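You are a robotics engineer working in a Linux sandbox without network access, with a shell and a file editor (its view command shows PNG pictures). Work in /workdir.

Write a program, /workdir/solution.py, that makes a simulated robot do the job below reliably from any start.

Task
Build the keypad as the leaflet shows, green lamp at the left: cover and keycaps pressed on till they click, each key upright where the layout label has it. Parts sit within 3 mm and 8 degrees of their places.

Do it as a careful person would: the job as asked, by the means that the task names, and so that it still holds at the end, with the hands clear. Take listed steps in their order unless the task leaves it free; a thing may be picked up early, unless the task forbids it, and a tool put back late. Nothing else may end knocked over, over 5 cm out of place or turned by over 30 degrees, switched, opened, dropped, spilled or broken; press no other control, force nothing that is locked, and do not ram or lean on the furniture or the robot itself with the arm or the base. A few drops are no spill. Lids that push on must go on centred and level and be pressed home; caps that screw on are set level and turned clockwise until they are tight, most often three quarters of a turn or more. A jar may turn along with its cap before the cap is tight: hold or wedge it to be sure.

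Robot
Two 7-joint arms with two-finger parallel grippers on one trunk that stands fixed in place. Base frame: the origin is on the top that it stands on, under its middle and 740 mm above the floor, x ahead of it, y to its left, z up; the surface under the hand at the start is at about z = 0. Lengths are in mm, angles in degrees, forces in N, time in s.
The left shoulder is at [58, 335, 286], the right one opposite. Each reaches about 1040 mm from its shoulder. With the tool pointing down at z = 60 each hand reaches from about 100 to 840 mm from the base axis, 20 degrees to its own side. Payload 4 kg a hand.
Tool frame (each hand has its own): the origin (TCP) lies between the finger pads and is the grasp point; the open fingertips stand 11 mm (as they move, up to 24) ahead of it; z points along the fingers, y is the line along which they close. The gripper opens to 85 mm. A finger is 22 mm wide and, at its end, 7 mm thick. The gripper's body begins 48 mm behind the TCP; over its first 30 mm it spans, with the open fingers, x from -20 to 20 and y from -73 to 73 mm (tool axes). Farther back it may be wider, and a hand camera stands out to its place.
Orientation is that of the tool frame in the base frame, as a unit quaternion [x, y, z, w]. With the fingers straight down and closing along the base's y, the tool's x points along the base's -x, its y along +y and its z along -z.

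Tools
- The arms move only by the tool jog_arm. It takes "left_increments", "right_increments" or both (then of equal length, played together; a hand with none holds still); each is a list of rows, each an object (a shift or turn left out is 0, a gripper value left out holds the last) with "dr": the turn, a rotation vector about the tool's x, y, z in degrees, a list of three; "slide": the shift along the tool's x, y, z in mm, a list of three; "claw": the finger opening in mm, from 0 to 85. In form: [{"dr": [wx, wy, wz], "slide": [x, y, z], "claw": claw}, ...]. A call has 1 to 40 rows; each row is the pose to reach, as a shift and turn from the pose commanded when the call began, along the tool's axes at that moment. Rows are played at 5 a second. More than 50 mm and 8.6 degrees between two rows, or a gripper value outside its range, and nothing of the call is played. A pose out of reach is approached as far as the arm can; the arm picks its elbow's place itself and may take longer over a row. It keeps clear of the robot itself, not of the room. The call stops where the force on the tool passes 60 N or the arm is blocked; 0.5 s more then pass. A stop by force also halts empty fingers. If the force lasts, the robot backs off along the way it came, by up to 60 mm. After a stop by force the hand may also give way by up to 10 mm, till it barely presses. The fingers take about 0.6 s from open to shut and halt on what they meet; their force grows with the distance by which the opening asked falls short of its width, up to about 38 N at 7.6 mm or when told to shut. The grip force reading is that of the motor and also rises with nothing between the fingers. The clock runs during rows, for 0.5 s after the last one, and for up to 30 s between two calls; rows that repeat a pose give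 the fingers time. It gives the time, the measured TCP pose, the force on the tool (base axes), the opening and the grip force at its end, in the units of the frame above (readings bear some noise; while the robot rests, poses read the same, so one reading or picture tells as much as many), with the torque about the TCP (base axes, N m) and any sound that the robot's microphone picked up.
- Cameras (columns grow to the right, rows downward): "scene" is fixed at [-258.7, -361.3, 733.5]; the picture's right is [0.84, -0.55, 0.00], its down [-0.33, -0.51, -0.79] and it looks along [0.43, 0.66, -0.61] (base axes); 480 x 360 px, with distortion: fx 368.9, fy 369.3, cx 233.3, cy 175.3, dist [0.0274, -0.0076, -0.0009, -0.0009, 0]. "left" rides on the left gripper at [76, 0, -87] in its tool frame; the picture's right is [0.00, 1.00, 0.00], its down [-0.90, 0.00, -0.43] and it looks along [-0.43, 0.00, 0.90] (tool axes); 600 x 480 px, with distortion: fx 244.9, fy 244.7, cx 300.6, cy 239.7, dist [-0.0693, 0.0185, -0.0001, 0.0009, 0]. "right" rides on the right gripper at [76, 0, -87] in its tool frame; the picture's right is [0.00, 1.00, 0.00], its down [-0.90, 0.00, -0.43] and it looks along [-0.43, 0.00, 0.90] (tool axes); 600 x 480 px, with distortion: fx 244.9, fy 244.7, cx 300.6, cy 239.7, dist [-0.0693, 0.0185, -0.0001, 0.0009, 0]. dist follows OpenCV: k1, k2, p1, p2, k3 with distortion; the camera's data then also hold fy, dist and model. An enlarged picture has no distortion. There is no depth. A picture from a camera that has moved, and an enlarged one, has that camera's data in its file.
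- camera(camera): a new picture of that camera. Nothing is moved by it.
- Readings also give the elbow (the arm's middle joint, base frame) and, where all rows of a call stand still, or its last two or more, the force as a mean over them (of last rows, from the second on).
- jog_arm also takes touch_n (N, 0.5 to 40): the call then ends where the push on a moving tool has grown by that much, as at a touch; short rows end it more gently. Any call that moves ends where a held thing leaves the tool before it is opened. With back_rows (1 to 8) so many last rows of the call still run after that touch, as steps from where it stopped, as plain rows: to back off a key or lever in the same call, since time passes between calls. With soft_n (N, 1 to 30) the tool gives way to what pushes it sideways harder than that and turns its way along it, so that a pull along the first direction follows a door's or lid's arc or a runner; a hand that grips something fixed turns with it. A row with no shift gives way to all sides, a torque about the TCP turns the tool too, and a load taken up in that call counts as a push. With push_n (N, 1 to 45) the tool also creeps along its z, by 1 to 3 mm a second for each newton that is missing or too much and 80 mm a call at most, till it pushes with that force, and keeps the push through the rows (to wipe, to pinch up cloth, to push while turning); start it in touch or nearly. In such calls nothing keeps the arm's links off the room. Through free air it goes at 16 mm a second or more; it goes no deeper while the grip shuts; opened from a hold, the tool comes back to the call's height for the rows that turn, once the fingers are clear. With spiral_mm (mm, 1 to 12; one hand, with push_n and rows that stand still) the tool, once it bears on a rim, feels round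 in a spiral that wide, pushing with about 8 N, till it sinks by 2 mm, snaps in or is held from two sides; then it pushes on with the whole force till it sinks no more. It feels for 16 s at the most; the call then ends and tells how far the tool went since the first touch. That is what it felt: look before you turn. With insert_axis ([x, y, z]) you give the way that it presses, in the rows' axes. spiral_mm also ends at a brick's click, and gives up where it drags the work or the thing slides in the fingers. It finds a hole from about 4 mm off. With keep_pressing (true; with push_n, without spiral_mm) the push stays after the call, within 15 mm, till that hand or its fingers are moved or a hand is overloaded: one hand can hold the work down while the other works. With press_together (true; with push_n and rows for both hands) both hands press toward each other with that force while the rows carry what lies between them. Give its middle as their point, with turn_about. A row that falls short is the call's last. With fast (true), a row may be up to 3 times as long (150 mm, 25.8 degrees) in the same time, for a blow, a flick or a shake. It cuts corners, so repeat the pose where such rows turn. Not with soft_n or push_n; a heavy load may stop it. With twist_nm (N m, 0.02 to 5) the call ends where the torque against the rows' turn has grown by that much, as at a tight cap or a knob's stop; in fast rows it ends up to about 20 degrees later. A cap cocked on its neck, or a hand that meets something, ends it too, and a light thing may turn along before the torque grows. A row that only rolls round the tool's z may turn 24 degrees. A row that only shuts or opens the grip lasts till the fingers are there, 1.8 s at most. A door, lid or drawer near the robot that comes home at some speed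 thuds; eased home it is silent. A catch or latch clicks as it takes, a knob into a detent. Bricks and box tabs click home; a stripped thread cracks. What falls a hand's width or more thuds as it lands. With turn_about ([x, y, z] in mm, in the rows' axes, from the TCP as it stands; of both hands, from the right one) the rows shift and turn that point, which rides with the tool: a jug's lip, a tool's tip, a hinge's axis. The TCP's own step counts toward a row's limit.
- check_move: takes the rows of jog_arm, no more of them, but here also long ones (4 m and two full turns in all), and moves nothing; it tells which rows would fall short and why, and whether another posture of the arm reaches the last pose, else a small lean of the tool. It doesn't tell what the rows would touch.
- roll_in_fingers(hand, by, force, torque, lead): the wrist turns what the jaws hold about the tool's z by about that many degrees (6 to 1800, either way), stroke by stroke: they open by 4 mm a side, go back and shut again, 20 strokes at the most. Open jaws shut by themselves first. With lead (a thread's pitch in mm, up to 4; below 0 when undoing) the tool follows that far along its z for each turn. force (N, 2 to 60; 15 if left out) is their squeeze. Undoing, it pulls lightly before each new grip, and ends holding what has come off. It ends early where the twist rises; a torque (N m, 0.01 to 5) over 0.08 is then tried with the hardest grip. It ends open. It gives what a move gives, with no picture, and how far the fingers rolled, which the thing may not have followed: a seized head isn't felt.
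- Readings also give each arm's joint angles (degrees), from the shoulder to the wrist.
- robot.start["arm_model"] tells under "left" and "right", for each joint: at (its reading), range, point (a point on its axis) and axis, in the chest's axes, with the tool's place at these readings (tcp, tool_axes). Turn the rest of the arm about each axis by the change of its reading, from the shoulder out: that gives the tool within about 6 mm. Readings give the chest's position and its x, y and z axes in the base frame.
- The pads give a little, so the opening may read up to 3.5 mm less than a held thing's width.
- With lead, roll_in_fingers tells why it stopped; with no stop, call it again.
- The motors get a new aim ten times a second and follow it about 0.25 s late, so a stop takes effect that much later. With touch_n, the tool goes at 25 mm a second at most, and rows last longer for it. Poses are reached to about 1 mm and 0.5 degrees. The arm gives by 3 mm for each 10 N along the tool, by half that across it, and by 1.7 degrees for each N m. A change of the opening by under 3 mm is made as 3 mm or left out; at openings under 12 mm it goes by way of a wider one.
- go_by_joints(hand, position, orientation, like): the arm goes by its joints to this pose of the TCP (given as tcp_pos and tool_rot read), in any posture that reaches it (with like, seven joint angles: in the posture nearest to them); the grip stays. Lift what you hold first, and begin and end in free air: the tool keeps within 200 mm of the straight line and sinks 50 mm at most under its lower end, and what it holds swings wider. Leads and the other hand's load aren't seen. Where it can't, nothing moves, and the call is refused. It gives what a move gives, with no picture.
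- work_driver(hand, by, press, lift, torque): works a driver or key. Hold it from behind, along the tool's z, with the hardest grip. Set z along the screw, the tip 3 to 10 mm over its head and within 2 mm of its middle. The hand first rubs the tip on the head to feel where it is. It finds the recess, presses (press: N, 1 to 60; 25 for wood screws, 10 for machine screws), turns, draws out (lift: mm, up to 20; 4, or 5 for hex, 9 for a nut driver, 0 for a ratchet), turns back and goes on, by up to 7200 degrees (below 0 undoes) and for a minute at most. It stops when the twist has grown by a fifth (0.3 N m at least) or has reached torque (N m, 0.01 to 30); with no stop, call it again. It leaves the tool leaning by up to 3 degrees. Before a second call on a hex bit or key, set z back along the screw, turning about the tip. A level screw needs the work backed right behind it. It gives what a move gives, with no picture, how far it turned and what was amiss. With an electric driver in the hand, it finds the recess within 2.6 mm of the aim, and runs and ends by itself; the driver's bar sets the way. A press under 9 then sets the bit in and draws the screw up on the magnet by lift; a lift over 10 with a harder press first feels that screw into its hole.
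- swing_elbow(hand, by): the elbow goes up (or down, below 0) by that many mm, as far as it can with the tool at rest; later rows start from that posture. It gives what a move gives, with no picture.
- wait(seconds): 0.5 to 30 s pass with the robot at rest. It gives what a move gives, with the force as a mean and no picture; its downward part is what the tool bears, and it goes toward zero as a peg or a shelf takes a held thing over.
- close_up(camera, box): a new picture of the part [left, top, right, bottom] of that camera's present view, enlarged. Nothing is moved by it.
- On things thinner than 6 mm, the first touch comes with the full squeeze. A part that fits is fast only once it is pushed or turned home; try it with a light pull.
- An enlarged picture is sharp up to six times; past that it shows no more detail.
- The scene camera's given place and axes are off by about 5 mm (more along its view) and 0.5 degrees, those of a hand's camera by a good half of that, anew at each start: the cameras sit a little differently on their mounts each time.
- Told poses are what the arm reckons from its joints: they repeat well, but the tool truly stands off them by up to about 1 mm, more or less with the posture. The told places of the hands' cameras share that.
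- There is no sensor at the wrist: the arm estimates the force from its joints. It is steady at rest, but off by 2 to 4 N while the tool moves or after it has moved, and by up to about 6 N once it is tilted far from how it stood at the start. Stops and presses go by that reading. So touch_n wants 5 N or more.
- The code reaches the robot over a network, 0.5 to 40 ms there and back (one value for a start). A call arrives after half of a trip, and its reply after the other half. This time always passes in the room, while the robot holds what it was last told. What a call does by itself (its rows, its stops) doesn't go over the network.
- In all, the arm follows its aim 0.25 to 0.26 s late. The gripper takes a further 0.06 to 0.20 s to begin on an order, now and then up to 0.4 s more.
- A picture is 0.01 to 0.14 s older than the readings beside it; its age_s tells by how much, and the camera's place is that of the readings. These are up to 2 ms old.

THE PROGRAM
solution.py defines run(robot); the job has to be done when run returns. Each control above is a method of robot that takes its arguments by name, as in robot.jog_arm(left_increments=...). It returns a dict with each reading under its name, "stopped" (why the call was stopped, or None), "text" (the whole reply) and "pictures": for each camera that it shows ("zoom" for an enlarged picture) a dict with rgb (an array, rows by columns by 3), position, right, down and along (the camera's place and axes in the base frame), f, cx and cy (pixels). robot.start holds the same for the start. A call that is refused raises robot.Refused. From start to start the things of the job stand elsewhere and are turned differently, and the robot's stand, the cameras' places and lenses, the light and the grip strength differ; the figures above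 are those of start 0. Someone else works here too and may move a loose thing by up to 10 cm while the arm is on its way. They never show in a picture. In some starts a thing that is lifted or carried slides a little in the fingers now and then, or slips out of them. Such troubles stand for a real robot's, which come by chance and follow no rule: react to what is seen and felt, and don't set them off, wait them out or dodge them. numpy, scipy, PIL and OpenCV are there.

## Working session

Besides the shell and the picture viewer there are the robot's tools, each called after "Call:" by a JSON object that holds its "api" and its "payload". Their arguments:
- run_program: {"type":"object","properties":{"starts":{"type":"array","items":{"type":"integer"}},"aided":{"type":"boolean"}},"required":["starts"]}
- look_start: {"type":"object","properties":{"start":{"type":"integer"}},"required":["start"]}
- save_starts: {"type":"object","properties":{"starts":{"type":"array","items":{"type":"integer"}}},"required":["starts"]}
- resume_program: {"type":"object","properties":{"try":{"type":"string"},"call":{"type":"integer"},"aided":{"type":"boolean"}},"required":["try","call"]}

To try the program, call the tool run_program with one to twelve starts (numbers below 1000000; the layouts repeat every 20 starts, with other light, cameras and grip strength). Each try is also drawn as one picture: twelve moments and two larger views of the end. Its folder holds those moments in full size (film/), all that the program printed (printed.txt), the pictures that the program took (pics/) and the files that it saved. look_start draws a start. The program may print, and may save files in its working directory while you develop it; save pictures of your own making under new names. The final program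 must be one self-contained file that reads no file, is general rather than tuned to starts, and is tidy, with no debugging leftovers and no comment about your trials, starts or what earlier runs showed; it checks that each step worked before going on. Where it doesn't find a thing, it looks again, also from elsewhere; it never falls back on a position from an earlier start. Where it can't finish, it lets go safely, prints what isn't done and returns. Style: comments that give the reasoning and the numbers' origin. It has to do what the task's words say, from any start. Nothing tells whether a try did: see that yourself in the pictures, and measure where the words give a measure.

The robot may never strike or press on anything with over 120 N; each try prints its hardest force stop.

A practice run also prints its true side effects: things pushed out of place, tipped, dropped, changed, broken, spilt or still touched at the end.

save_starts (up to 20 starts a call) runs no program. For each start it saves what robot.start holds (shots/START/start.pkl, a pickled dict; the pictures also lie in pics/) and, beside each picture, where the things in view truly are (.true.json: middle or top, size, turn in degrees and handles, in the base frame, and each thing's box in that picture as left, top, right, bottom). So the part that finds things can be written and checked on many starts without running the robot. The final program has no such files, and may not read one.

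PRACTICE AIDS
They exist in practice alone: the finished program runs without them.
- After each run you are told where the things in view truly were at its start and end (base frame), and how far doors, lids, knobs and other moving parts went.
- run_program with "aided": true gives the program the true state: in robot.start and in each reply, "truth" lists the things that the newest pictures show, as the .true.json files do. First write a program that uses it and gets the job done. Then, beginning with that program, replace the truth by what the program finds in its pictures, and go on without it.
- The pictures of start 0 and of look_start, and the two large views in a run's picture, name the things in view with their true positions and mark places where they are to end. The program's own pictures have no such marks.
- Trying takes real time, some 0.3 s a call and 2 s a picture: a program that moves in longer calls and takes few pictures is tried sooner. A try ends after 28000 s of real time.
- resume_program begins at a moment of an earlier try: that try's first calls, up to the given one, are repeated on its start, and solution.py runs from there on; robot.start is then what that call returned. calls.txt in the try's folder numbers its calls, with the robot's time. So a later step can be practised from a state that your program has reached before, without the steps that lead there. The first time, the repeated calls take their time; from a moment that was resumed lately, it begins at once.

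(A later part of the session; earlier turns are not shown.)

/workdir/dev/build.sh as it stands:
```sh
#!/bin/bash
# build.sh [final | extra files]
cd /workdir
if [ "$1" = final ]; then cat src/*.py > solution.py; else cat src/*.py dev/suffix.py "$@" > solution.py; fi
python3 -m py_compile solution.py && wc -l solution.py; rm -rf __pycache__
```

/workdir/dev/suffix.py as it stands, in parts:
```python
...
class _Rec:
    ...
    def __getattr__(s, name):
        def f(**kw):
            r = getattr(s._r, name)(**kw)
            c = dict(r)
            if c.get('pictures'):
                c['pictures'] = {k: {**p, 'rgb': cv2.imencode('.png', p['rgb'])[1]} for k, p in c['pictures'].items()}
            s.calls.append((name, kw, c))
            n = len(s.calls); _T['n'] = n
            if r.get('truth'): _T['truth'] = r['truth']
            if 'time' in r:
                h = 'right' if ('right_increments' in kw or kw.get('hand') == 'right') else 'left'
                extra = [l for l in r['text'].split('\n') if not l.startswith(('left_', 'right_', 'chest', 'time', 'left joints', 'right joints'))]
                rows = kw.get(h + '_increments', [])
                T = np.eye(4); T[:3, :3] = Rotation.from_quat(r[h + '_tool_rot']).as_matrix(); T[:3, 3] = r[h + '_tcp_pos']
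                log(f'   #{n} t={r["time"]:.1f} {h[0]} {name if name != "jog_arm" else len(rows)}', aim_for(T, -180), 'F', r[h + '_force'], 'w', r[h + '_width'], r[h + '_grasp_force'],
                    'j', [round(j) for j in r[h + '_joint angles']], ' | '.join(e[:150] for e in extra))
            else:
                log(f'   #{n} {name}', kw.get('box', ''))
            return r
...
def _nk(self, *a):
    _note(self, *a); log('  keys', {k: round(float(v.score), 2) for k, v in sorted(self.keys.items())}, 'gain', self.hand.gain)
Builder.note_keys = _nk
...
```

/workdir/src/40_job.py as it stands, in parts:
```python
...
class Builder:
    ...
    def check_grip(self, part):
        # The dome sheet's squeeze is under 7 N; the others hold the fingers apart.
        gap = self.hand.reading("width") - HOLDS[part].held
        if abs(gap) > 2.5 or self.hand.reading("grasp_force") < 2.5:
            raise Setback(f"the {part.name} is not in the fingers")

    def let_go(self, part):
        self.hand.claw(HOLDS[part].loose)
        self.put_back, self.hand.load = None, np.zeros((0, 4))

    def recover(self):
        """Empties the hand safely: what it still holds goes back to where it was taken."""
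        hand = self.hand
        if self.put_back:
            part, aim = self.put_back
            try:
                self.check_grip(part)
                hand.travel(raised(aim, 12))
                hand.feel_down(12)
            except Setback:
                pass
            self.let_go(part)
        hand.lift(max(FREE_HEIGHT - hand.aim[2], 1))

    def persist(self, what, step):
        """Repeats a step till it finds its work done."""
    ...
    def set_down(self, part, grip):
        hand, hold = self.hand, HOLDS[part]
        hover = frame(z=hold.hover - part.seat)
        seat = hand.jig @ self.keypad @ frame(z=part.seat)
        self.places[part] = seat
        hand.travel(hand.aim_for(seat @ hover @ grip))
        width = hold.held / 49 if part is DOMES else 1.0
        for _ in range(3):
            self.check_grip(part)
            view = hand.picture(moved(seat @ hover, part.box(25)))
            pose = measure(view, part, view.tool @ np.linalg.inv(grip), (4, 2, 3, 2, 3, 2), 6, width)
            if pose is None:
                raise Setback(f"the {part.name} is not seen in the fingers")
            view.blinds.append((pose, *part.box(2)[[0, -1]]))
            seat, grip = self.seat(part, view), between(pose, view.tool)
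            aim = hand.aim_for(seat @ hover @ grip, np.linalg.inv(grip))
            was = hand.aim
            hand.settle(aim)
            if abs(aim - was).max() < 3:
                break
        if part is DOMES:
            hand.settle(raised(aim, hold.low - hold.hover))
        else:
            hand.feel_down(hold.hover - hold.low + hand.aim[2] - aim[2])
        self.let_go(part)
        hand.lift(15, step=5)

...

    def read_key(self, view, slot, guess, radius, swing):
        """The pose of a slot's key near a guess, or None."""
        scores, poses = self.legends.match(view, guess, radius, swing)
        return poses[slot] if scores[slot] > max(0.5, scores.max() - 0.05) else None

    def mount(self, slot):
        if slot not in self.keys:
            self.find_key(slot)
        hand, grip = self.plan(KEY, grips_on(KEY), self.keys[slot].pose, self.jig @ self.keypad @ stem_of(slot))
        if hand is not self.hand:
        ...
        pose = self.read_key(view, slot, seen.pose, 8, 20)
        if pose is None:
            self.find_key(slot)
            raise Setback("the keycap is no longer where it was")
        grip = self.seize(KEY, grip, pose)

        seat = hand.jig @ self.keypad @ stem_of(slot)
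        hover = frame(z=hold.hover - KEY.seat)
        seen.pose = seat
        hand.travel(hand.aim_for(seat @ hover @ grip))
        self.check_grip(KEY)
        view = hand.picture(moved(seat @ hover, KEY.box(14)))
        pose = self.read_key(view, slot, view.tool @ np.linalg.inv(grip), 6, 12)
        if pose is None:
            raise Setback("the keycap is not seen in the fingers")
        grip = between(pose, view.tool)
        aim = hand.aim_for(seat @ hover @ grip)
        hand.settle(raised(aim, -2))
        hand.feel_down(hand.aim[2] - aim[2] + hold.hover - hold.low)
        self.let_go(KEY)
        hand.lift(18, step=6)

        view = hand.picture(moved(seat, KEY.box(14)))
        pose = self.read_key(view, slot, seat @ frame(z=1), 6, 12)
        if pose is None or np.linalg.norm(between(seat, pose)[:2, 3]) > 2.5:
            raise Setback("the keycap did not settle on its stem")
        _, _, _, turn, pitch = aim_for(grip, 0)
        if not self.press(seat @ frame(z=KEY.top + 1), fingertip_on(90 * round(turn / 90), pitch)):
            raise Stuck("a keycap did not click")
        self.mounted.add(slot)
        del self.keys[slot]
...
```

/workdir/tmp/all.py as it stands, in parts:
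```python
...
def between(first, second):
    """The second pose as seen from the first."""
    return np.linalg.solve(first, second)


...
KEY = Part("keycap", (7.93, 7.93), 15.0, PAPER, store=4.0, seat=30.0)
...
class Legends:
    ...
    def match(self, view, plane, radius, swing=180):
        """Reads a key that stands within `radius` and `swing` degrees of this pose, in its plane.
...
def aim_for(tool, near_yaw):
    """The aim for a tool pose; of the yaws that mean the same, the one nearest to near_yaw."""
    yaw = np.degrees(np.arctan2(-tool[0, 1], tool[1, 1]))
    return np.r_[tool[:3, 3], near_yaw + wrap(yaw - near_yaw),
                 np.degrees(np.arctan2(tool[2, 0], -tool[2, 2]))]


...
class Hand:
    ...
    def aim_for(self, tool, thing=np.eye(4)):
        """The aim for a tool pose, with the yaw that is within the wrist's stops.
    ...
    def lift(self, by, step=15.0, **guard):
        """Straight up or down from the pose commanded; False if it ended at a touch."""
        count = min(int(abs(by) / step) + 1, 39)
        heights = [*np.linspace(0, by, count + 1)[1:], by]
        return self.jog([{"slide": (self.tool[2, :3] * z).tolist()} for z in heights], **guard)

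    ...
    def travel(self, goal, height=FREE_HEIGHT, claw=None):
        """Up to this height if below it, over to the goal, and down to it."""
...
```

View /workdir/tmp/v.png

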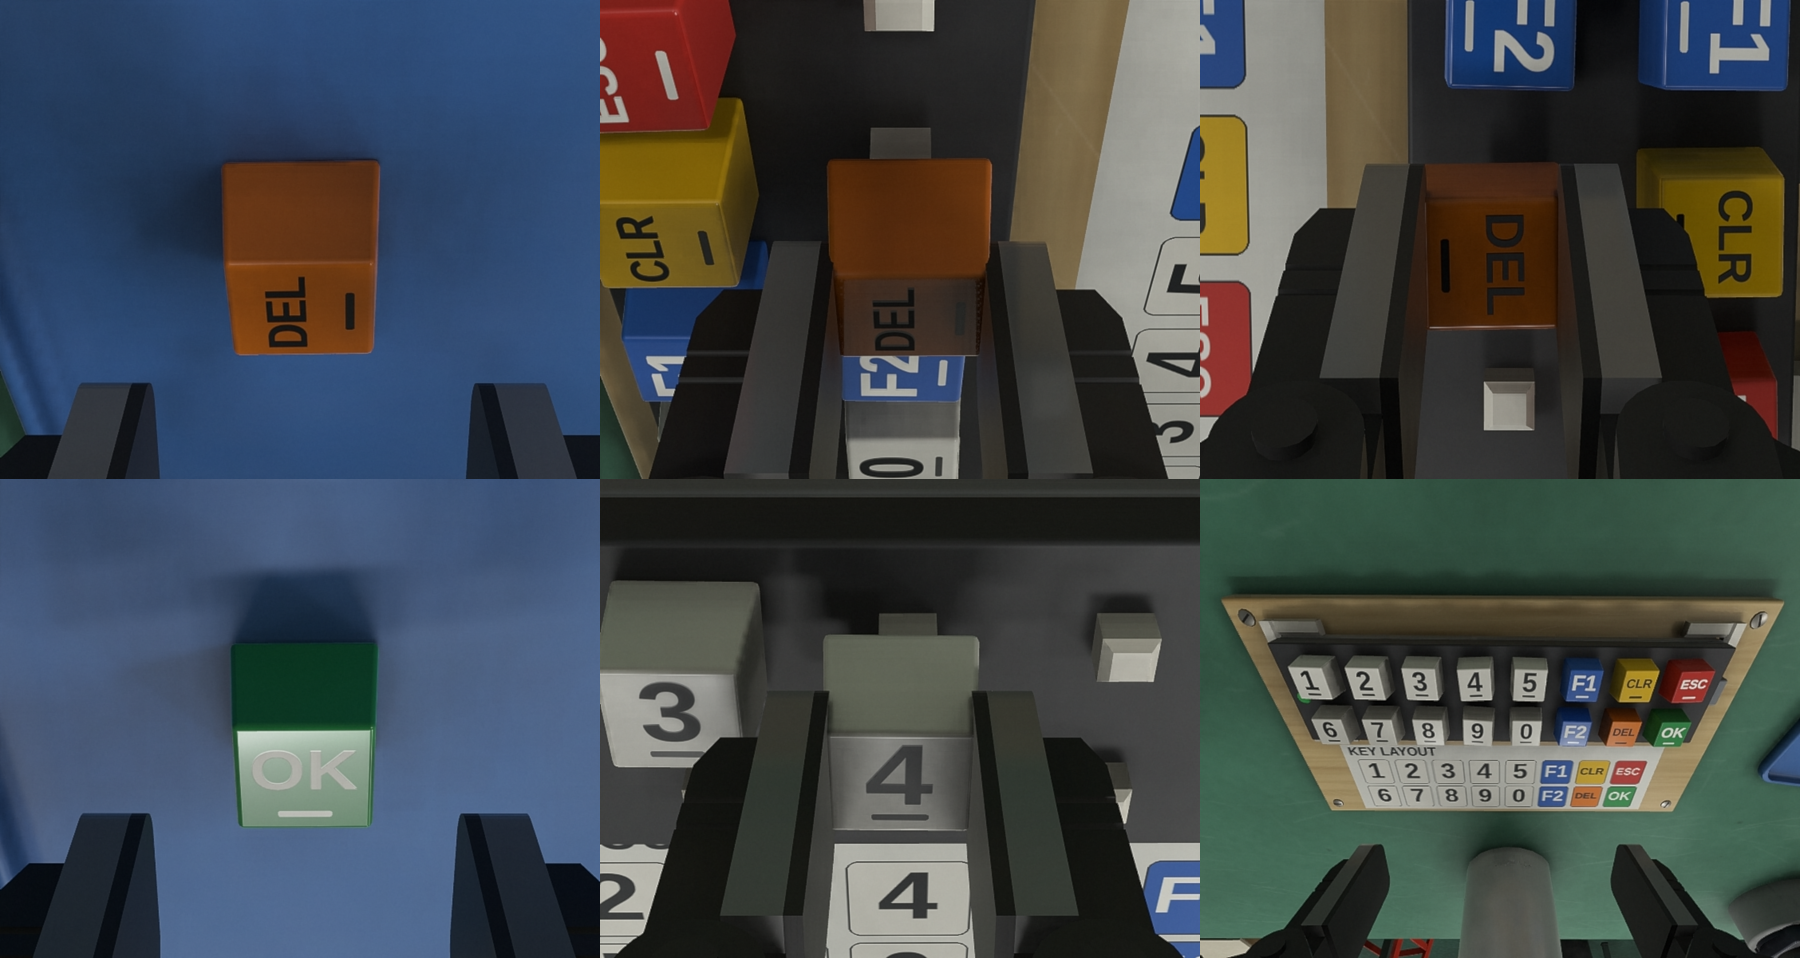

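```bash
cd /workdir; python3 - <<'EOF'
s=open('src/40_job.py').read()
s=s.replace('''    def read_key(self, view, slot, guess, radius, swing):
        """The pose of a slot's key near a guess, or None."""
        scores, poses = self.legends.match(view, guess, radius, swing)
        return poses[slot] if scores[slot] > max(0.5, scores.max() - 0.05) else None
''','''    def read_key(self, view, slot, guess, radius, swing):
        """The pose of a slot's key near a guess, or None.

        Shadow or gloss can halve the score; then the legend must be just where it was expected.
        """
        scores, poses = self.legends.match(view, guess, radius, swing)
        least = 0.25 if np.linalg.norm(between(guess, poses[slot])[:2, 3]) < 1.5 else 0.5
        return poses[slot] if scores[slot] > max(least, scores.max() - 0.05) else None
''')
s=s.replace('''        seen.pose = seat
        hand.travel(hand.aim_for(seat @ hover @ grip))
        self.check_grip(KEY)''','''        hand.travel(hand.aim_for(seat @ hover @ grip))
        self.check_grip(KEY)''')
s=s.replace('''        self.let_go(KEY)
        hand.lift(18, step=6)
''','''        self.let_go(KEY)
        seen.pose = seat
        hand.lift(18, step=6)
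''')
s=s.replace('''        self.places[part] = seat
        hand.travel(hand.aim_for(seat @ hover @ grip))
''','''        hand.travel(hand.aim_for(seat @ hover @ grip))
''')
s=s.replace('''        self.let_go(part)
        hand.lift(15, step=5)
''','''        self.let_go(part)
        self.places[part] = seat
        hand.lift(15, step=5)
''')
open('src/40_job.py','w').write(s)
s=open('dev/suffix.py').read()
s=s.replace("{k: round(","{int(k): round(")
s=s.replace("' | '.join(e[:150] for e in extra)","' | '.join(e[:110] if 'changed by' in e else e[:400] for e in extra)")
open('dev/suffix.py','w').write(s)
EOF
dev/build.sh
```

```text
1386 solution.py
```

Call:
{"api": "run_program", "payload": {"starts": [1,2,3,4,5,6,7,8,9,10,11,12], "aided": true}}

```text
start 1: the program ran to its end; ended at 187 s after 118 calls; force stops 0; side effects: none; picture: runs/028_start1/film.png
truly, at the start (base frame, mm): keypad back plate middle [131.0, 572.0, 7.0], turned -147.0 degrees; keypad circuit sheet middle [432.0, 530.0, 28.0], turned -91.0 degrees; rubber dome sheet middle [350.0, 534.0, 31.0], turned -89.0 degrees; keypad cover middle [422.0, 268.0, 8.0], turned -93.0 degrees; keycap middle [300.0, -139.0, 12.0], turned -85.0 degrees; keycap middle [253.0, -145.0, 12.0], turned -80.0 degrees; keycap middle [350.0, -133.0, 12.0], turned -82.0 degrees; keycap middle [241.0, -42.0, 12.0], turned -88.0 degrees; keycap middle [398.0, -130.0, 12.0], turned -82.0 degrees; keycap middle [339.0, -36.0, 12.0], turned -79.0 degrees; keycap middle [344.0, -86.0, 12.0], turned -81.0 degrees; keycap middle [246.0, -92.0, 12.0], turned -85.0 degrees; keycap middle [285.0, 12.0, 12.0], turned -80.0 degrees; keycap middle [384.0, 21.0, 12.0], turned -82.0 degrees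; keycap middle [297.0, -89.0, 12.0], turned -88.0 degrees; keycap middle [237.0, 6.0, 12.0], turned -84.0 degrees
truly, at the end (base frame, mm): keypad back plate middle [326.0, 231.0, 19.0], turned -90.0 degrees; keypad circuit sheet middle [325.0, 237.0, 20.0], turned -90.0 degrees; rubber dome sheet middle [326.0, 237.0, 24.0], turned -90.0 degrees; keypad cover middle [326.0, 237.0, 28.0], turned -90.0 degrees; keycap middle [300.0, -139.0, 12.0], turned -85.0 degrees; keycap middle [253.0, -145.0, 12.0], turned -80.0 degrees; keycap middle [350.0, -133.0, 12.0], turned -82.0 degrees; keycap middle [241.0, -42.0, 12.0], turned -88.0 degrees; keycap middle [398.0, -130.0, 12.0], turned -82.0 degrees; keycap middle [339.0, -36.0, 12.0], turned -79.0 degrees; keycap middle [344.0, -86.0, 12.0], turned -81.0 degrees; keycap middle [246.0, -92.0, 12.0], turned -85.0 degrees; keycap middle [285.0, 12.0, 12.0], turned -80.0 degrees; keycap middle [384.0, 21.0, 12.0], turned -82.0 degrees; keycap middle [297.0, -89.0, 12.0], turned -88.0 degrees; keycap middle [237.0, 6.0, 12.0], turned -84.0 degrees
#19 laying the back plate: the back plate is no longer where it was; trying again
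#105 key 1 of the far row: the left arm fell short of its aim; trying again
#107 key 1 of the far row: the left arm fell short of its aim; trying again
#109 key 1 of the far row: the left arm fell short of its aim; trying again
#111 key 1 of the far row: the left arm fell short of its aim; trying again
#113 key 1 of the far row: the left arm fell short of its aim; trying again
#115 key 1 of the far row: the left arm fell short of its aim; trying again
#116 Stopped: key 1 of the far row did not work in 6 tries. Not done: key 1 of the far row, key 2 of the far row, key 3 of the far row, key 4 of the far row, key 5 of the far row, key 6 of the far row, key 7 of the far row, key 8 of the far row, key 1 of the near row, key 2 of the near row, key 3 of the near row, key 4 of the near row, key 5 of the near row, key 6 of the near row, key 7 of the near row, key 8 of the near row
calls 118 real s 211

start 2: the program ran to its end; ended at 614 s after 424 calls; force stops 0; side effects: none; picture: runs/028_start2/film.png
truly, at the start (base frame, mm): keypad circuit sheet middle [432.0, 480.0, 28.0], turned -91.0 degrees; rubber dome sheet middle [350.0, 484.0, 31.0], turned -89.0 degrees; keypad cover middle [431.0, 154.0, 8.0], turned -97.0 degrees; keycap middle [187.0, -186.0, 12.0], turned -97.0 degrees; keycap middle [140.0, -182.0, 12.0], turned -91.0 degrees; keycap middle [238.0, -190.0, 12.0], turned -94.0 degrees; keycap middle [150.0, -79.0, 12.0], turned -99.0 degrees; keycap middle [286.0, -197.0, 12.0], turned -94.0 degrees; keycap middle [247.0, -93.0, 12.0], turned -91.0 degrees; keycap middle [241.0, -142.0, 12.0], turned -93.0 degrees; keycap middle [144.0, -128.0, 12.0], turned -97.0 degrees; keycap middle [204.0, -35.0, 12.0], turned -92.0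 degrees; keycap middle [302.0, -46.0, 12.0], turned -93.0 degrees; keycap middle [195.0, -136.0, 12.0], turned -100.0 degrees; keycap middle [156.0, -30.0, 12.0], turned -96.0 degrees; keycap middle [297.0, -97.0, 12.0], turned -103.0 degrees
truly, at the end (base frame, mm): keypad back plate middle [325.0, 182.0, 19.0], turned -90.0 degrees; keypad cover middle [325.0, 188.0, 28.0], turned -90.0 degrees; keycap middle [338.0, 282.0, 38.0], turned -92.0 degrees; keycap middle [338.0, 255.0, 38.0], turned -92.0 degrees; keycap middle [338.0, 228.0, 38.0], turned -90.0 degrees; keycap middle [338.0, 201.0, 38.0], turned -93.0 degrees; keycap middle [338.0, 174.0, 38.0], turned -90.0 degrees; keycap middle [338.0, 147.0, 38.0], turned -93.0 degrees; keycap middle [338.0, 120.0, 38.0], turned -89.0 degrees; keycap middle [338.0, 93.0, 38.0], turned -90.0 degrees; keycap middle [311.0, 283.0, 38.0], turned -89.0 degrees; keycap middle [311.0, 256.0, 38.0], turned -91.0 degrees; keycap middle [311.0, 229.0, 38.0], turned -88.0 degrees; keycap middle [311.0, 202.0, 38.0], turned -93.0 degrees; keycap middle [311.0, 175.0, 38.0], turned -90.0 degrees; keycap middle [311.0, 148.0, 38.0], turned -90.0 degrees
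#400 key 8 of the near row: the keycap is no longer where it was; trying again
#422 The keypad is built.
calls 424 real s 919

start 3: the program ran to its end; ended at 190 s after 113 calls; force stops 0; side effects: none; picture: runs/028_start3/film.png
truly, at the start (base frame, mm): keypad back plate middle [173.0, 596.0, 7.0], turned -65.0 degrees; keypad circuit sheet middle [437.0, 583.0, 28.0], turned -94.0 degrees; rubber dome sheet middle [350.0, 584.0, 31.0], turned -89.0 degrees; keypad cover middle [438.0, 273.0, 8.0], turned -93.0 degrees; keycap middle [285.0, -82.0, 12.0], turned -83.0 degrees; keycap middle [238.0, -90.0, 12.0], turned -77.0 degrees; keycap middle [335.0, -74.0, 12.0], turned -80.0 degrees; keycap middle [222.0, 12.0, 12.0], turned -85.0 degrees; keycap middle [383.0, -69.0, 12.0], turned -79.0 degrees; keycap middle [321.0, 23.0, 12.0], turned -76.0 degrees; keycap middle [327.0, -27.0, 12.0], turned -79.0 degrees; keycap middle [229.0, -37.0, 12.0], turned -83.0 degrees; keycap middle [264.0, 68.0, 12.0], turned -78.0 degrees; keycap middle [362.0, 82.0, 12.0], turned -79.0 degrees; keycap middle [280.0, -32.0, 12.0], turned -86.0 degrees; keycap middle [216.0, 61.0, 12.0], turned -82.0 degrees
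truly, at the end (base frame, mm): keypad back plate middle [325.0, 281.0, 19.0], turned -90.0 degrees; keypad circuit sheet middle [324.0, 286.0, 20.0], turned -90.0 degrees; rubber dome sheet middle [308.0, 283.0, 24.0], turned -90.0 degrees; keypad cover middle [438.0, 273.0, 8.0], turned -93.0 degrees; keycap middle [285.0, -82.0, 12.0], turned -83.0 degrees; keycap middle [238.0, -90.0, 12.0], turned -77.0 degrees; keycap middle [335.0, -74.0, 12.0], turned -80.0 degrees; keycap middle [222.0, 12.0, 12.0], turned -85.0 degrees; keycap middle [383.0, -69.0, 12.0], turned -79.0 degrees; keycap middle [321.0, 23.0, 12.0], turned -76.0 degrees; keycap middle [327.0, -27.0, 12.0], turned -79.0 degrees; keycap middle [229.0, -37.0, 12.0], turned -83.0 degrees; keycap middle [264.0, 68.0, 12.0], turned -78.0 degrees; keycap middle [362.0, 82.0, 12.0], turned -79.0 degrees; keycap middle [280.0, -32.0, 12.0], turned -86.0 degrees; keycap middle [216.0, 61.0, 12.0], turned -82.0 degrees
#77 laying the dome sheet: stopped in row 4 (left hand): the held thing left the tool; the commanded pose is now the measured one; trying again
#86 laying the dome sheet: stopped in row 2 (left hand): the held thing left the tool; the commanded pose is now the measured one; trying again
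#95 laying the dome sheet: stopped in row 5 (left hand): the held thing left the tool; the commanded pose is now the measured one; trying again
#104 laying the dome sheet: stopped in row 5 (left hand): the held thing left the tool; the commanded pose is now the measured one; trying again
#110 laying the dome sheet: the dome sheet is no longer where it was; trying again
#111 Stopped: laying the dome sheet did not work in 6 tries. Not done: laying the dome sheet, laying the cover, pressing the cover on, key 1 of the far row, key 2 of the far row, key 3 of the far row, key 4 of the far row, key 5 of the far row, key 6 of the far row, key 7 of the far row, key 8 of the far row, key 1 of the near row, key 2 of the near row, key 3 of the near row, key 4 of the near row, key 5 of the near row, key 6 of the near row, key 7 of the near row, key 8 of the near row
calls 113 real s 222

start 4: the program ran to its end; ended at 659 s after 457 calls; force stops 0; side effects: none; picture: runs/028_start4/film.png
truly, at the start (base frame, mm): keypad back plate middle [138.0, 585.0, 7.0], turned 153.0 degrees; keypad circuit sheet middle [442.0, 585.0, 28.0], turned -93.0 degrees; rubber dome sheet middle [350.0, 584.0, 31.0], turned -89.0 degrees; keypad cover middle [439.0, 361.0, 8.0], turned -83.0 degrees; keycap middle [200.0, -113.0, 12.0], turned -98.0 degrees; keycap middle [153.0, -108.0, 12.0], turned -93.0 degrees; keycap middle [250.0, -119.0, 12.0], turned -95.0 degrees; keycap middle [165.0, -5.0, 12.0], turned -101.0 degrees; keycap middle [298.0, -127.0, 12.0], turned -95.0 degrees; keycap middle [262.0, -21.0, 12.0], turned -92.0 degrees; keycap middle [255.0, -71.0, 12.0], turned -95.0 degrees; keycap middle [158.0, -54.0, 12.0], turned -98.0 degrees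; keycap middle [220.0, 37.0, 12.0], turned -93.0 degrees; keycap middle [318.0, 24.0, 12.0], turned -95.0 degrees; keycap middle [209.0, -63.0, 12.0], turned -101.0 degrees; keycap middle [172.0, 43.0, 12.0], turned -97.0 degrees
truly, at the end (base frame, mm): keypad back plate middle [325.0, 282.0, 19.0], turned -90.0 degrees; keypad cover middle [325.0, 288.0, 28.0], turned -90.0 degrees; keycap middle [338.0, 382.0, 38.0], turned -90.0 degrees; keycap middle [338.0, 355.0, 38.0], turned -90.0 degrees; keycap middle [338.0, 328.0, 38.0], turned -93.0 degrees; keycap middle [338.0, 301.0, 38.0], turned -89.0 degrees; keycap middle [338.0, 274.0, 38.0], turned -90.0 degrees; keycap middle [338.0, 247.0, 38.0], turned -89.0 degrees; keycap middle [338.0, 220.0, 38.0], turned -89.0 degrees; keycap middle [338.0, 193.0, 38.0], turned -90.0 degrees; keycap middle [311.0, 383.0, 38.0], turned -90.0 degrees; keycap middle [311.0, 356.0, 38.0], turned -89.0 degrees; keycap middle [311.0, 329.0, 38.0], turned -87.0 degrees; keycap middle [311.0, 302.0, 38.0], turned -94.0 degrees; keycap middle [311.0, 275.0, 38.0], turned -86.0 degrees; keycap middle [311.0, 248.0, 38.0], turned -90.0 degrees
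#19 laying the back plate: the back plate is no longer where it was; trying again
#222 key 6 of the far row: the keycap did not settle on its stem; trying again
#230 key 6 of the far row: the keycap is not seen in the fingers; trying again
#356 key 4 of the near row: the keycap is no longer where it was; trying again
#455 The keypad is built.
calls 457 real s 978

start 5: the program ran to its end; ended at 365 s after 195 calls; force stops 0; side effects: none; picture: runs/028_start5/film.png
truly, at the start (base frame, mm): keypad back plate middle [139.0, 93.0, 7.0], turned -86.0 degrees; keypad circuit sheet middle [430.0, 280.0, 28.0], turned -89.0 degrees; rubber dome sheet middle [350.0, 285.0, 31.0], turned -89.0 degrees; keypad cover middle [429.0, -9.0, 8.0], turned -92.0 degrees; keycap middle [217.0, -379.0, 12.0], turned -102.0 degrees; keycap middle [170.0, -371.0, 12.0], turned -97.0 degrees; keycap middle [267.0, -388.0, 12.0], turned -99.0 degrees; keycap middle [190.0, -269.0, 12.0], turned -105.0 degrees; keycap middle [314.0, -400.0, 12.0], turned -99.0 degrees; keycap middle [286.0, -292.0, 12.0], turned -96.0 degrees; keycap middle [275.0, -341.0, 12.0], turned -99.0 degrees; keycap middle [180.0, -318.0, 12.0], turned -102.0 degrees; keycap middle [248.0, -230.0, 12.0], turned -97.0 degrees; keycap middle [345.0, -251.0, 12.0], turned -99.0 degrees; keycap middle [230.0, -330.0, 12.0], turned -105.0 degrees; keycap middle [201.0, -221.0, 12.0], turned -101.0 degrees
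truly, at the end (base frame, mm): keypad back plate middle [325.0, -18.0, 19.0], turned -90.0 degrees; keypad circuit sheet middle [325.0, -11.0, 20.0], turned -90.0 degrees; rubber dome sheet middle [325.0, -12.0, 24.0], turned -90.0 degrees; keypad cover middle [325.0, -12.0, 28.0], turned -90.0 degrees; keycap middle [339.0, 82.0, 38.0], turned -91.0 degrees; keycap middle [170.0, -371.0, 12.0], turned -97.0 degrees; keycap middle [267.0, -388.0, 12.0], turned -99.0 degrees; keycap middle [190.0, -269.0, 12.0], turned -105.0 degrees; keycap middle [314.0, -400.0, 12.0], turned -99.0 degrees; keycap middle [286.0, -292.0, 12.0], turned -96.0 degrees; keycap middle [275.0, -341.0, 12.0], turned -99.0 degrees; keycap middle [180.0, -318.0, 12.0], turned -102.0 degrees; keycap middle [248.0, -230.0, 12.0], turned -97.0 degrees; keycap middle [345.0, -251.0, 12.0], turned -99.0 degrees; keycap middle [230.0, -330.0, 12.0], turned -105.0 degrees; keycap middle [201.0, -221.0, 12.0], turned -101.0 degrees
#127 key 2 of the far row: the right camera gets no good view of the jig; trying again
#140 key 2 of the far row: the right camera gets no good view of the jig; trying again
#153 key 2 of the far row: the right camera gets no good view of the jig; trying again
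#166 key 2 of the far row: the right camera gets no good view of the jig; trying again
#179 key 2 of the far row: the right camera gets no good view of the jig; trying again
#192 key 2 of the far row: the right camera gets no good view of the jig; trying again
#193 Stopped: key 2 of the far row did not work in 6 tries. Not done: key 2 of the far row, key 3 of the far row, key 4 of the far row, key 5 of the far row, key 6 of the far row, key 7 of the far row, key 8 of the far row, key 1 of the near row, key 2 of the near row, key 3 of the near row, key 4 of the near row, key 5 of the near row, key 6 of the near row, key 7 of the near row, key 8 of the near row
calls 195 real s 403

start 6: the program ran to its end; ended at 647 s after 429 calls; force stops 0; side effects: none; picture: runs/028_start6/film.png
truly, at the start (base frame, mm): keypad back plate middle [148.0, 652.0, 7.0], turned 175.0 degrees; keypad circuit sheet middle [432.0, 680.0, 28.0], turned -91.0 degrees; rubber dome sheet middle [350.0, 684.0, 31.0], turned -89.0 degrees; keypad cover middle [425.0, 340.0, 8.0], turned -93.0 degrees; keycap middle [202.0, -15.0, 12.0], turned -89.0 degrees; keycap middle [155.0, -18.0, 12.0], turned -83.0 degrees; keycap middle [253.0, -13.0, 12.0], turned -86.0 degrees; keycap middle [150.0, 86.0, 12.0], turned -91.0 degrees; keycap middle [301.0, -13.0, 12.0], turned -86.0 degrees; keycap middle [249.0, 85.0, 12.0], turned -83.0 degrees; keycap middle [250.0, 35.0, 12.0], turned -85.0 degrees; keycap middle [152.0, 36.0, 12.0], turned -89.0 degrees; keycap middle [198.0, 137.0, 12.0], turned -84.0 degrees; keycap middle [297.0, 139.0, 12.0], turned -85.0 degrees; keycap middle [203.0, 36.0, 12.0], turned -92.0 degrees; keycap middle [150.0, 135.0, 12.0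], turned -88.0 degrees
truly, at the end (base frame, mm): keypad back plate middle [325.0, 382.0, 19.0], turned -90.0 degrees; keypad circuit sheet middle [325.0, 387.0, 20.0], turned -90.0 degrees; rubber dome sheet middle [325.0, 387.0, 24.0], turned -90.0 degrees; keypad cover middle [325.0, 388.0, 28.0], turned -90.0 degrees; keycap middle [339.0, 482.0, 38.0], turned -93.0 degrees; keycap middle [339.0, 455.0, 38.0], turned -87.0 degrees; keycap middle [339.0, 428.0, 38.0], turned -89.0 degrees; keycap middle [338.0, 401.0, 38.0], turned -92.0 degrees; keycap middle [338.0, 374.0, 38.0], turned -90.0 degrees; keycap middle [338.0, 347.0, 38.0], turned -91.0 degrees; keycap middle [338.0, 320.0, 38.0], turned -88.0 degrees; keycap middle [338.0, 293.0, 38.0], turned -92.0 degrees; keycap middle [312.0, 482.0, 38.0], turned -90.0 degrees; keycap middle [312.0, 455.0, 38.0], turned -90.0 degrees; keycap middle [312.0, 428.0, 38.0], turned -86.0 degrees; keycap middle [311.0, 401.0, 38.0], turned -90.0 degrees
#19 laying the back plate: the back plate is no longer where it was; trying again
#24 laying the back plate: the back plate is no longer where it was; trying again
#236 key 7 of the far row: the keycap is no longer where it was; trying again
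#427 The keypad is built.
calls 429 real s 957

start 7: the program ran to its end; ended at 456 s after 265 calls; force stops 0; side effects: none; picture: runs/028_start7/film.png
truly, at the start (base frame, mm): keypad back plate middle [56.0, 166.0, 7.0], turned -164.0 degrees; keypad circuit sheet middle [382.0, 230.0, 28.0], turned -91.0 degrees; rubber dome sheet middle [300.0, 234.0, 31.0], turned -89.0 degrees; keypad cover middle [391.0, -66.0, 8.0], turned -90.0 degrees; keycap middle [221.0, -420.0, 12.0], turned -90.0 degrees; keycap middle [174.0, -422.0, 12.0], turned -84.0 degrees; keycap middle [272.0, -418.0, 12.0], turned -87.0 degrees; keycap middle [171.0, -318.0, 12.0], turned -92.0 degrees; keycap middle [321.0, -420.0, 12.0], turned -87.0 degrees; keycap middle [270.0, -320.0, 12.0], turned -84.0 degrees; keycap middle [270.0, -370.0, 12.0], turned -86.0 degrees; keycap middle [172.0, -368.0, 12.0], turned -90.0 degrees; keycap middle [220.0, -268.0, 12.0], turned -85.0 degrees; keycap middle [319.0, -267.0, 12.0], turned -86.0 degrees; keycap middle [223.0, -369.0, 12.0], turned -93.0 degrees; keycap middle [172.0, -270.0, 12.0], turned -89.0 degrees
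truly, at the end (base frame, mm): keypad back plate middle [274.0, -68.0, 19.0], turned -90.0 degrees; keypad circuit sheet middle [274.0, -62.0, 20.0], turned -90.0 degrees; rubber dome sheet middle [275.0, -62.0, 24.0], turned -90.0 degrees; keypad cover middle [274.0, -62.0, 28.0], turned -90.0 degrees; keycap middle [288.0, 32.0, 38.0], turned -89.0 degrees; keycap middle [288.0, 5.0, 38.0], turned -90.0 degrees; keycap middle [288.0, -22.0, 38.0], turned -91.0 degrees; keycap middle [281.0, -48.0, 41.0], turned -93.0 degrees; keycap middle [321.0, -420.0, 12.0], turned -87.0 degrees; keycap middle [270.0, -320.0, 12.0], turned -84.0 degrees; keycap middle [270.0, -370.0, 12.0], turned -86.0 degrees; keycap middle [172.0, -368.0, 12.0], turned -90.0 degrees; keycap middle [220.0, -268.0, 12.0], turned -85.0 degrees; keycap middle [319.0, -267.0, 12.0], turned -86.0 degrees; keycap middle [223.0, -369.0, 12.0], turned -93.0 degrees; keycap middle [172.0, -270.0, 12.0], turned -89.0 degrees
#34 laying the back plate: the back plate is no longer where it was; trying again
#39 laying the back plate: the back plate is no longer where it was; trying again
#224 key 4 of the far row: the keycap did not settle on its stem; trying again
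#263 Stopped: a keycap was not found standing upright. Not done: key 4 of the far row, key 5 of the far row, key 6 of the far row, key 7 of the far row, key 8 of the far row, key 1 of the near row, key 2 of the near row, key 3 of the near row, key 4 of the near row, key 5 of the near row, key 6 of the near row, key 7 of the near row, key 8 of the near row
calls 265 real s 599

start 8: the program ran to its end; ended at 731 s after 390 calls; force stops 0; side effects: none; picture: runs/028_start8/film.png
truly, at the start (base frame, mm): keypad back plate middle [11.0, 683.0, 7.0], turned 68.0 degrees; keypad circuit sheet middle [382.0, 830.0, 28.0], turned -91.0 degrees; rubber dome sheet middle [300.0, 834.0, 31.0], turned -89.0 degrees; keypad cover middle [386.0, 538.0, 8.0], turned -86.0 degrees; keycap middle [238.0, 144.0, 12.0], turned -99.0 degrees; keycap middle [191.0, 150.0, 12.0], turned -93.0 degrees; keycap middle [289.0, 138.0, 12.0], turned -96.0 degrees; keycap middle [204.0, 253.0, 12.0], turned -101.0 degrees; keycap middle [336.0, 130.0, 12.0], turned -96.0 degrees; keycap middle [302.0, 236.0, 12.0], turned -93.0 degrees; keycap middle [294.0, 186.0, 12.0], turned -95.0 degrees; keycap middle [197.0, 203.0, 12.0], turned -99.0 degrees; keycap middle [260.0, 295.0, 12.0], turned -94.0 degrees; keycap middle [358.0, 280.0, 12.0], turned -95.0 degrees; keycap middle [248.0, 194.0, 12.0], turned -102.0 degrees; keycap middle [212.0, 301.0, 12.0], turned -98.0 degrees
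truly, at the end (base frame, mm): keypad back plate middle [276.0, 532.0, 19.0], turned -90.0 degrees; keypad circuit sheet middle [275.0, 539.0, 20.0], turned -90.0 degrees; rubber dome sheet middle [276.0, 539.0, 24.0], turned -90.0 degrees; keypad cover middle [276.0, 538.0, 28.0], turned -90.0 degrees; keycap middle [289.0, 633.0, 38.0], turned -92.0 degrees; keycap middle [289.0, 606.0, 38.0], turned -88.0 degrees; keycap middle [289.0, 579.0, 38.0], turned -90.0 degrees; keycap middle [289.0, 552.0, 38.0], turned -88.0 degrees; keycap middle [289.0, 525.0, 38.0], turned -89.0 degrees; keycap middle [289.0, 498.0, 38.0], turned -91.0 degrees; keycap middle [289.0, 471.0, 38.0], turned -91.0 degrees; keycap middle [282.0, 443.0, 41.0], turned -87.0 degrees; keycap middle [260.0, 295.0, 12.0], turned -94.0 degrees; keycap middle [358.0, 280.0, 12.0], turned -95.0 degrees; keycap middle [248.0, 194.0, 12.0], turned -102.0 degrees; keycap middle [212.0, 301.0, 12.0], turned -98.0 degrees
#261 key 8 of the far row: the keycap did not settle on its stem; trying again
#291 key 8 of the far row: the left arm fell short of its aim; trying again
#315 key 8 of the far row: the left arm fell short of its aim; trying again
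#339 key 8 of the far row: the left arm fell short of its aim; trying again
#363 key 8 of the far row: the left arm fell short of its aim; trying again
#387 key 8 of the far row: the left arm fell short of its aim; trying again
#388 Stopped: key 8 of the far row did not work in 6 tries. Not done: key 8 of the far row, key 1 of the near row, key 2 of the near row, key 3 of the near row, key 4 of the near row, key 5 of the near row, key 6 of the near row, key 7 of the near row, key 8 of the near row
calls 390 real s 947

start 9: the program ran to its end; ended at 581 s after 351 calls; force stops 0; side effects: none; picture: runs/028_start9/film.png
truly, at the start (base frame, mm): keypad back plate middle [39.0, 657.0, 7.0], turned 96.0 degrees; keypad circuit sheet middle [379.0, 835.0, 28.0], turned -90.0 degrees; rubber dome sheet middle [300.0, 834.0, 31.0], turned -89.0 degrees; keypad cover middle [387.0, 543.0, 8.0], turned -81.0 degrees; keycap middle [247.0, 180.0, 12.0], turned -93.0 degrees; keycap middle [200.0, 180.0, 12.0], turned -88.0 degrees; keycap middle [298.0, 179.0, 12.0], turned -90.0 degrees; keycap middle [203.0, 284.0, 12.0], turned -96.0 degrees; keycap middle [347.0, 175.0, 12.0], turned -90.0 degrees; keycap middle [301.0, 277.0, 12.0], turned -87.0 degrees; keycap middle [299.0, 227.0, 12.0], turned -89.0 degrees; keycap middle [201.0, 234.0, 12.0], turned -93.0 degrees; keycap middle [254.0, 331.0, 12.0], turned -88.0 degrees; keycap middle [353.0, 327.0, 12.0], turned -90.0 degrees; keycap middle [252.0, 230.0, 12.0], turned -96.0 degrees; keycap middle [206.0, 333.0, 12.0], turned -92.0 degrees
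truly, at the end (base frame, mm): keypad back plate middle [275.0, 532.0, 19.0], turned -90.0 degrees; keypad circuit sheet middle [274.0, 538.0, 20.0], turned -90.0 degrees; rubber dome sheet middle [276.0, 538.0, 24.0], turned -90.0 degrees; keypad cover middle [275.0, 538.0, 28.0], turned -90.0 degrees; keycap middle [288.0, 633.0, 38.0], turned -90.0 degrees; keycap middle [288.0, 606.0, 38.0], turned -89.0 degrees; keycap middle [289.0, 579.0, 38.0], turned -89.0 degrees; keycap middle [289.0, 552.0, 38.0], turned -89.0 degrees; keycap middle [289.0, 525.0, 38.0], turned -88.0 degrees; keycap middle [289.0, 498.0, 38.0], turned -92.0 degrees; keycap middle [289.0, 471.0, 38.0], turned -90.0 degrees; keycap middle [281.0, 444.0, 41.0], turned -89.0 degrees; keycap middle [254.0, 331.0, 12.0], turned -88.0 degrees; keycap middle [353.0, 327.0, 12.0], turned -90.0 degrees; keycap middle [252.0, 230.0, 12.0], turned -96.0 degrees; keycap middle [206.0, 333.0, 12.0], turned -92.0 degrees
#282 key 8 of the far row: the keycap did not settle on its stem; trying again
#312 key 8 of the far row: the left arm fell short of its aim; trying again
#349 Stopped: a keycap was not found standing upright. Not done: key 8 of the far row, key 1 of the near row, key 2 of the near row, key 3 of the near row, key 4 of the near row, key 5 of the near row, key 6 of the near row, key 7 of the near row, key 8 of the near row
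calls 351 real s 816

start 10: the program ran to its end; ended at 656 s after 448 calls; force stops 0; side effects: none; picture: runs/028_start10/film.png
truly, at the start (base frame, mm): keypad back plate middle [92.0, 601.0, 7.0], turned 72.0 degrees; keypad circuit sheet middle [432.0, 631.0, 28.0], turned -89.0 degrees; rubber dome sheet middle [350.0, 634.0, 31.0], turned -89.0 degrees; keypad cover middle [426.0, 338.0, 8.0], turned -90.0 degrees; keycap middle [194.0, -21.0, 12.0], turned -105.0 degrees; keycap middle [148.0, -10.0, 12.0], turned -99.0 degrees; keycap middle [244.0, -32.0, 12.0], turned -102.0 degrees; keycap middle [172.0, 91.0, 12.0], turned -107.0 degrees; keycap middle [290.0, -46.0, 12.0], turned -102.0 degrees; keycap middle [267.0, 63.0, 12.0], turned -99.0 degrees; keycap middle [254.0, 15.0, 12.0], turned -101.0 degrees; keycap middle [160.0, 42.0, 12.0], turned -105.0 degrees; keycap middle [232.0, 127.0, 12.0], turned -100.0 degrees; keycap middle [328.0, 102.0, 12.0], turned -101.0 degrees; keycap middle [209.0, 28.0, 12.0], turned -108.0 degrees; keycap middle [185.0, 138.0, 12.0], turned -104.0 degrees
truly, at the end (base frame, mm): keypad back plate middle [325.0, 332.0, 19.0], turned -90.0 degrees; keypad circuit sheet middle [325.0, 339.0, 20.0], turned -90.0 degrees; rubber dome sheet middle [325.0, 338.0, 24.0], turned -90.0 degrees; keypad cover middle [325.0, 338.0, 28.0], turned -90.0 degrees; keycap middle [338.0, 432.0, 38.0], turned -91.0 degrees; keycap middle [338.0, 405.0, 38.0], turned -91.0 degrees; keycap middle [338.0, 378.0, 38.0], turned -89.0 degrees; keycap middle [338.0, 351.0, 38.0], turned -89.0 degrees; keycap middle [338.0, 324.0, 38.0], turned -89.0 degrees; keycap middle [338.0, 297.0, 38.0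], turned -87.0 degrees; keycap middle [338.0, 270.0, 38.0], turned -89.0 degrees; keycap middle [338.0, 243.0, 38.0], turned -87.0 degrees; keycap middle [311.0, 433.0, 38.0], turned -89.0 degrees; keycap middle [311.0, 406.0, 38.0], turned -90.0 degrees; keycap middle [311.0, 379.0, 38.0], turned -91.0 degrees; keycap middle [311.0, 352.0, 38.0], turned -90.0 degrees
#62 laying the dome sheet: stopped in row 1 (left hand): the held thing left the tool; the commanded pose is now the measured one; trying again
#228 key 6 of the far row: the keycap did not settle on its stem; trying again
#236 key 6 of the far row: the keycap is not seen in the fingers; trying again
#446 The keypad is built.
calls 448 real s 955

start 11: the program ran to its end; ended at 733 s after 493 calls; force stops 0; side effects: none; picture: runs/028_start11/film.png
truly, at the start (base frame, mm): keypad circuit sheet middle [432.0, 630.0, 28.0], turned -91.0 degrees; rubber dome sheet middle [350.0, 634.0, 31.0], turned -89.0 degrees; keypad cover middle [442.0, 340.0, 8.0], turned -96.0 degrees; keycap middle [303.0, -54.0, 12.0], turned -71.0 degrees; keycap middle [259.0, -71.0, 12.0], turned -66.0 degrees; keycap middle [351.0, -36.0, 12.0], turned -68.0 degrees; keycap middle [223.0, 26.0, 12.0], turned -74.0 degrees; keycap middle [397.0, -21.0, 12.0], turned -68.0 degrees; keycap middle [317.0, 56.0, 12.0], turned -65.0 degrees; keycap middle [333.0, 9.0, 12.0], turned -67.0 degrees; keycap middle [239.0, -21.0, 12.0], turned -71.0 degrees; keycap middle [252.0, 89.0, 12.0], turned -66.0 degrees; keycap middle [346.0, 122.0, 12.0], turned -68.0 degrees; keycap middle [288.0, -5.0, 12.0], turned -74.0 degrees; keycap middle [207.0, 73.0, 12.0], turned -70.0 degrees; keycap middle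 [364.0, 74.0, 12.0], turned -77.0 degrees
truly, at the end (base frame, mm): keypad back plate middle [325.0, 332.0, 19.0], turned -90.0 degrees; keypad cover middle [325.0, 338.0, 28.0], turned -90.0 degrees; keycap middle [339.0, 432.0, 38.0], turned -91.0 degrees; keycap middle [339.0, 405.0, 38.0], turned -92.0 degrees; keycap middle [339.0, 378.0, 38.0], turned -88.0 degrees; keycap middle [339.0, 351.0, 38.0], turned -90.0 degrees; keycap middle [339.0, 324.0, 38.0], turned -91.0 degrees; keycap middle [339.0, 297.0, 38.0], turned -91.0 degrees; keycap middle [339.0, 270.0, 38.0], turned -87.0 degrees; keycap middle [339.0, 243.0, 38.0], turned -90.0 degrees; keycap middle [312.0, 432.0, 38.0], turned -88.0 degrees; keycap middle [312.0, 405.0, 38.0], turned -91.0 degrees; keycap middle [312.0, 378.0, 38.0], turned -92.0 degrees; keycap middle [312.0, 351.0, 38.0], turned -90.0 degrees; keycap middle [312.0, 324.0, 38.0], turned -90.0 degrees; keycap middle [312.0, 297.0, 38.0], turned -88.0 degrees
#103 pressing the cover on: the cover did not click; trying again
#118 pressing the cover on: the cover did not click; trying again
#133 pressing the cover on: the cover did not click; trying again
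#148 pressing the cover on: the cover did not click; trying again
#163 pressing the cover on: the cover did not click; trying again
#434 key 6 of the near row: the keycap is no longer where it was; trying again
#491 The keypad is built.
calls 493 real s 1088

start 12: the program ran to its end; ended at 190 s after 128 calls; force stops 0; side effects: none; picture: runs/028_start12/film.png
truly, at the start (base frame, mm): keypad back plate middle [144.0, 544.0, 7.0], turned 153.0 degrees; keypad circuit sheet middle [432.0, 580.0, 28.0], turned -91.0 degrees; rubber dome sheet middle [350.0, 584.0, 31.0], turned -89.0 degrees; keypad cover middle [432.0, 371.0, 8.0], turned -87.0 degrees; keycap middle [216.0, -109.0, 12.0], turned -93.0 degrees; keycap middle [169.0, -109.0, 12.0], turned -87.0 degrees; keycap middle [267.0, -110.0, 12.0], turned -89.0 degrees; keycap middle [171.0, -6.0, 12.0], turned -95.0 degrees; keycap middle [316.0, -113.0, 12.0], turned -89.0 degrees; keycap middle [269.0, -12.0, 12.0], turned -86.0 degrees; keycap middle [267.0, -62.0, 12.0], turned -89.0 degrees; keycap middle [169.0, -55.0, 12.0], turned -93.0 degrees; keycap middle [221.0, 42.0, 12.0], turned -87.0 degrees; keycap middle [321.0, 39.0, 12.0], turned -89.0 degrees; keycap middle [220.0, -59.0, 12.0], turned -95.0 degrees; keycap middle [173.0, 43.0, 12.0], turned -92.0 degrees
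truly, at the end (base frame, mm): keypad back plate middle [325.0, 281.0, 19.0], turned -90.0 degrees; keypad circuit sheet middle [325.0, 287.0, 20.0], turned -90.0 degrees; rubber dome sheet middle [325.0, 287.0, 24.0], turned -90.0 degrees; keypad cover middle [325.0, 287.0, 28.0], turned -90.0 degrees; keycap middle [216.0, -109.0, 12.0], turned -93.0 degrees; keycap middle [169.0, -109.0, 12.0], turned -87.0 degrees; keycap middle [267.0, -110.0, 12.0], turned -89.0 degrees; keycap middle [171.0, -6.0, 12.0], turned -95.0 degrees; keycap middle [316.0, -113.0, 12.0], turned -89.0 degrees; keycap middle [269.0, -12.0, 12.0], turned -86.0 degrees; keycap middle [267.0, -62.0, 12.0], turned -89.0 degrees; keycap middle [169.0, -55.0, 12.0], turned -93.0 degrees; keycap middle [221.0, 42.0, 12.0], turned -87.0 degrees; keycap middle [321.0, 39.0, 12.0], turned -89.0 degrees; keycap middle [220.0, -59.0, 12.0], turned -95.0 degrees; keycap middle [173.0, 43.0, 12.0], turned -92.0 degrees
#115 key 1 of the far row: the left arm fell short of its aim; trying again
#117 key 1 of the far row: the left arm fell short of its aim; trying again
#119 key 1 of the far row: the left arm fell short of its aim; trying again
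#121 key 1 of the far row: the left arm fell short of its aim; trying again
#123 key 1 of the far row: the left arm fell short of its aim; trying again
#125 key 1 of the far row: the left arm fell short of its aim; trying again
#126 Stopped: key 1 of the far row did not work in 6 tries. Not done: key 1 of the far row, key 2 of the far row, key 3 of the far row, key 4 of the far row, key 5 of the far row, key 6 of the far row, key 7 of the far row, key 8 of the far row, key 1 of the near row, key 2 of the near row, key 3 of the near row, key 4 of the near row, key 5 of the near row, key 6 of the near row, key 7 of the near row, key 8 of the near row
calls 128 real s 227
```

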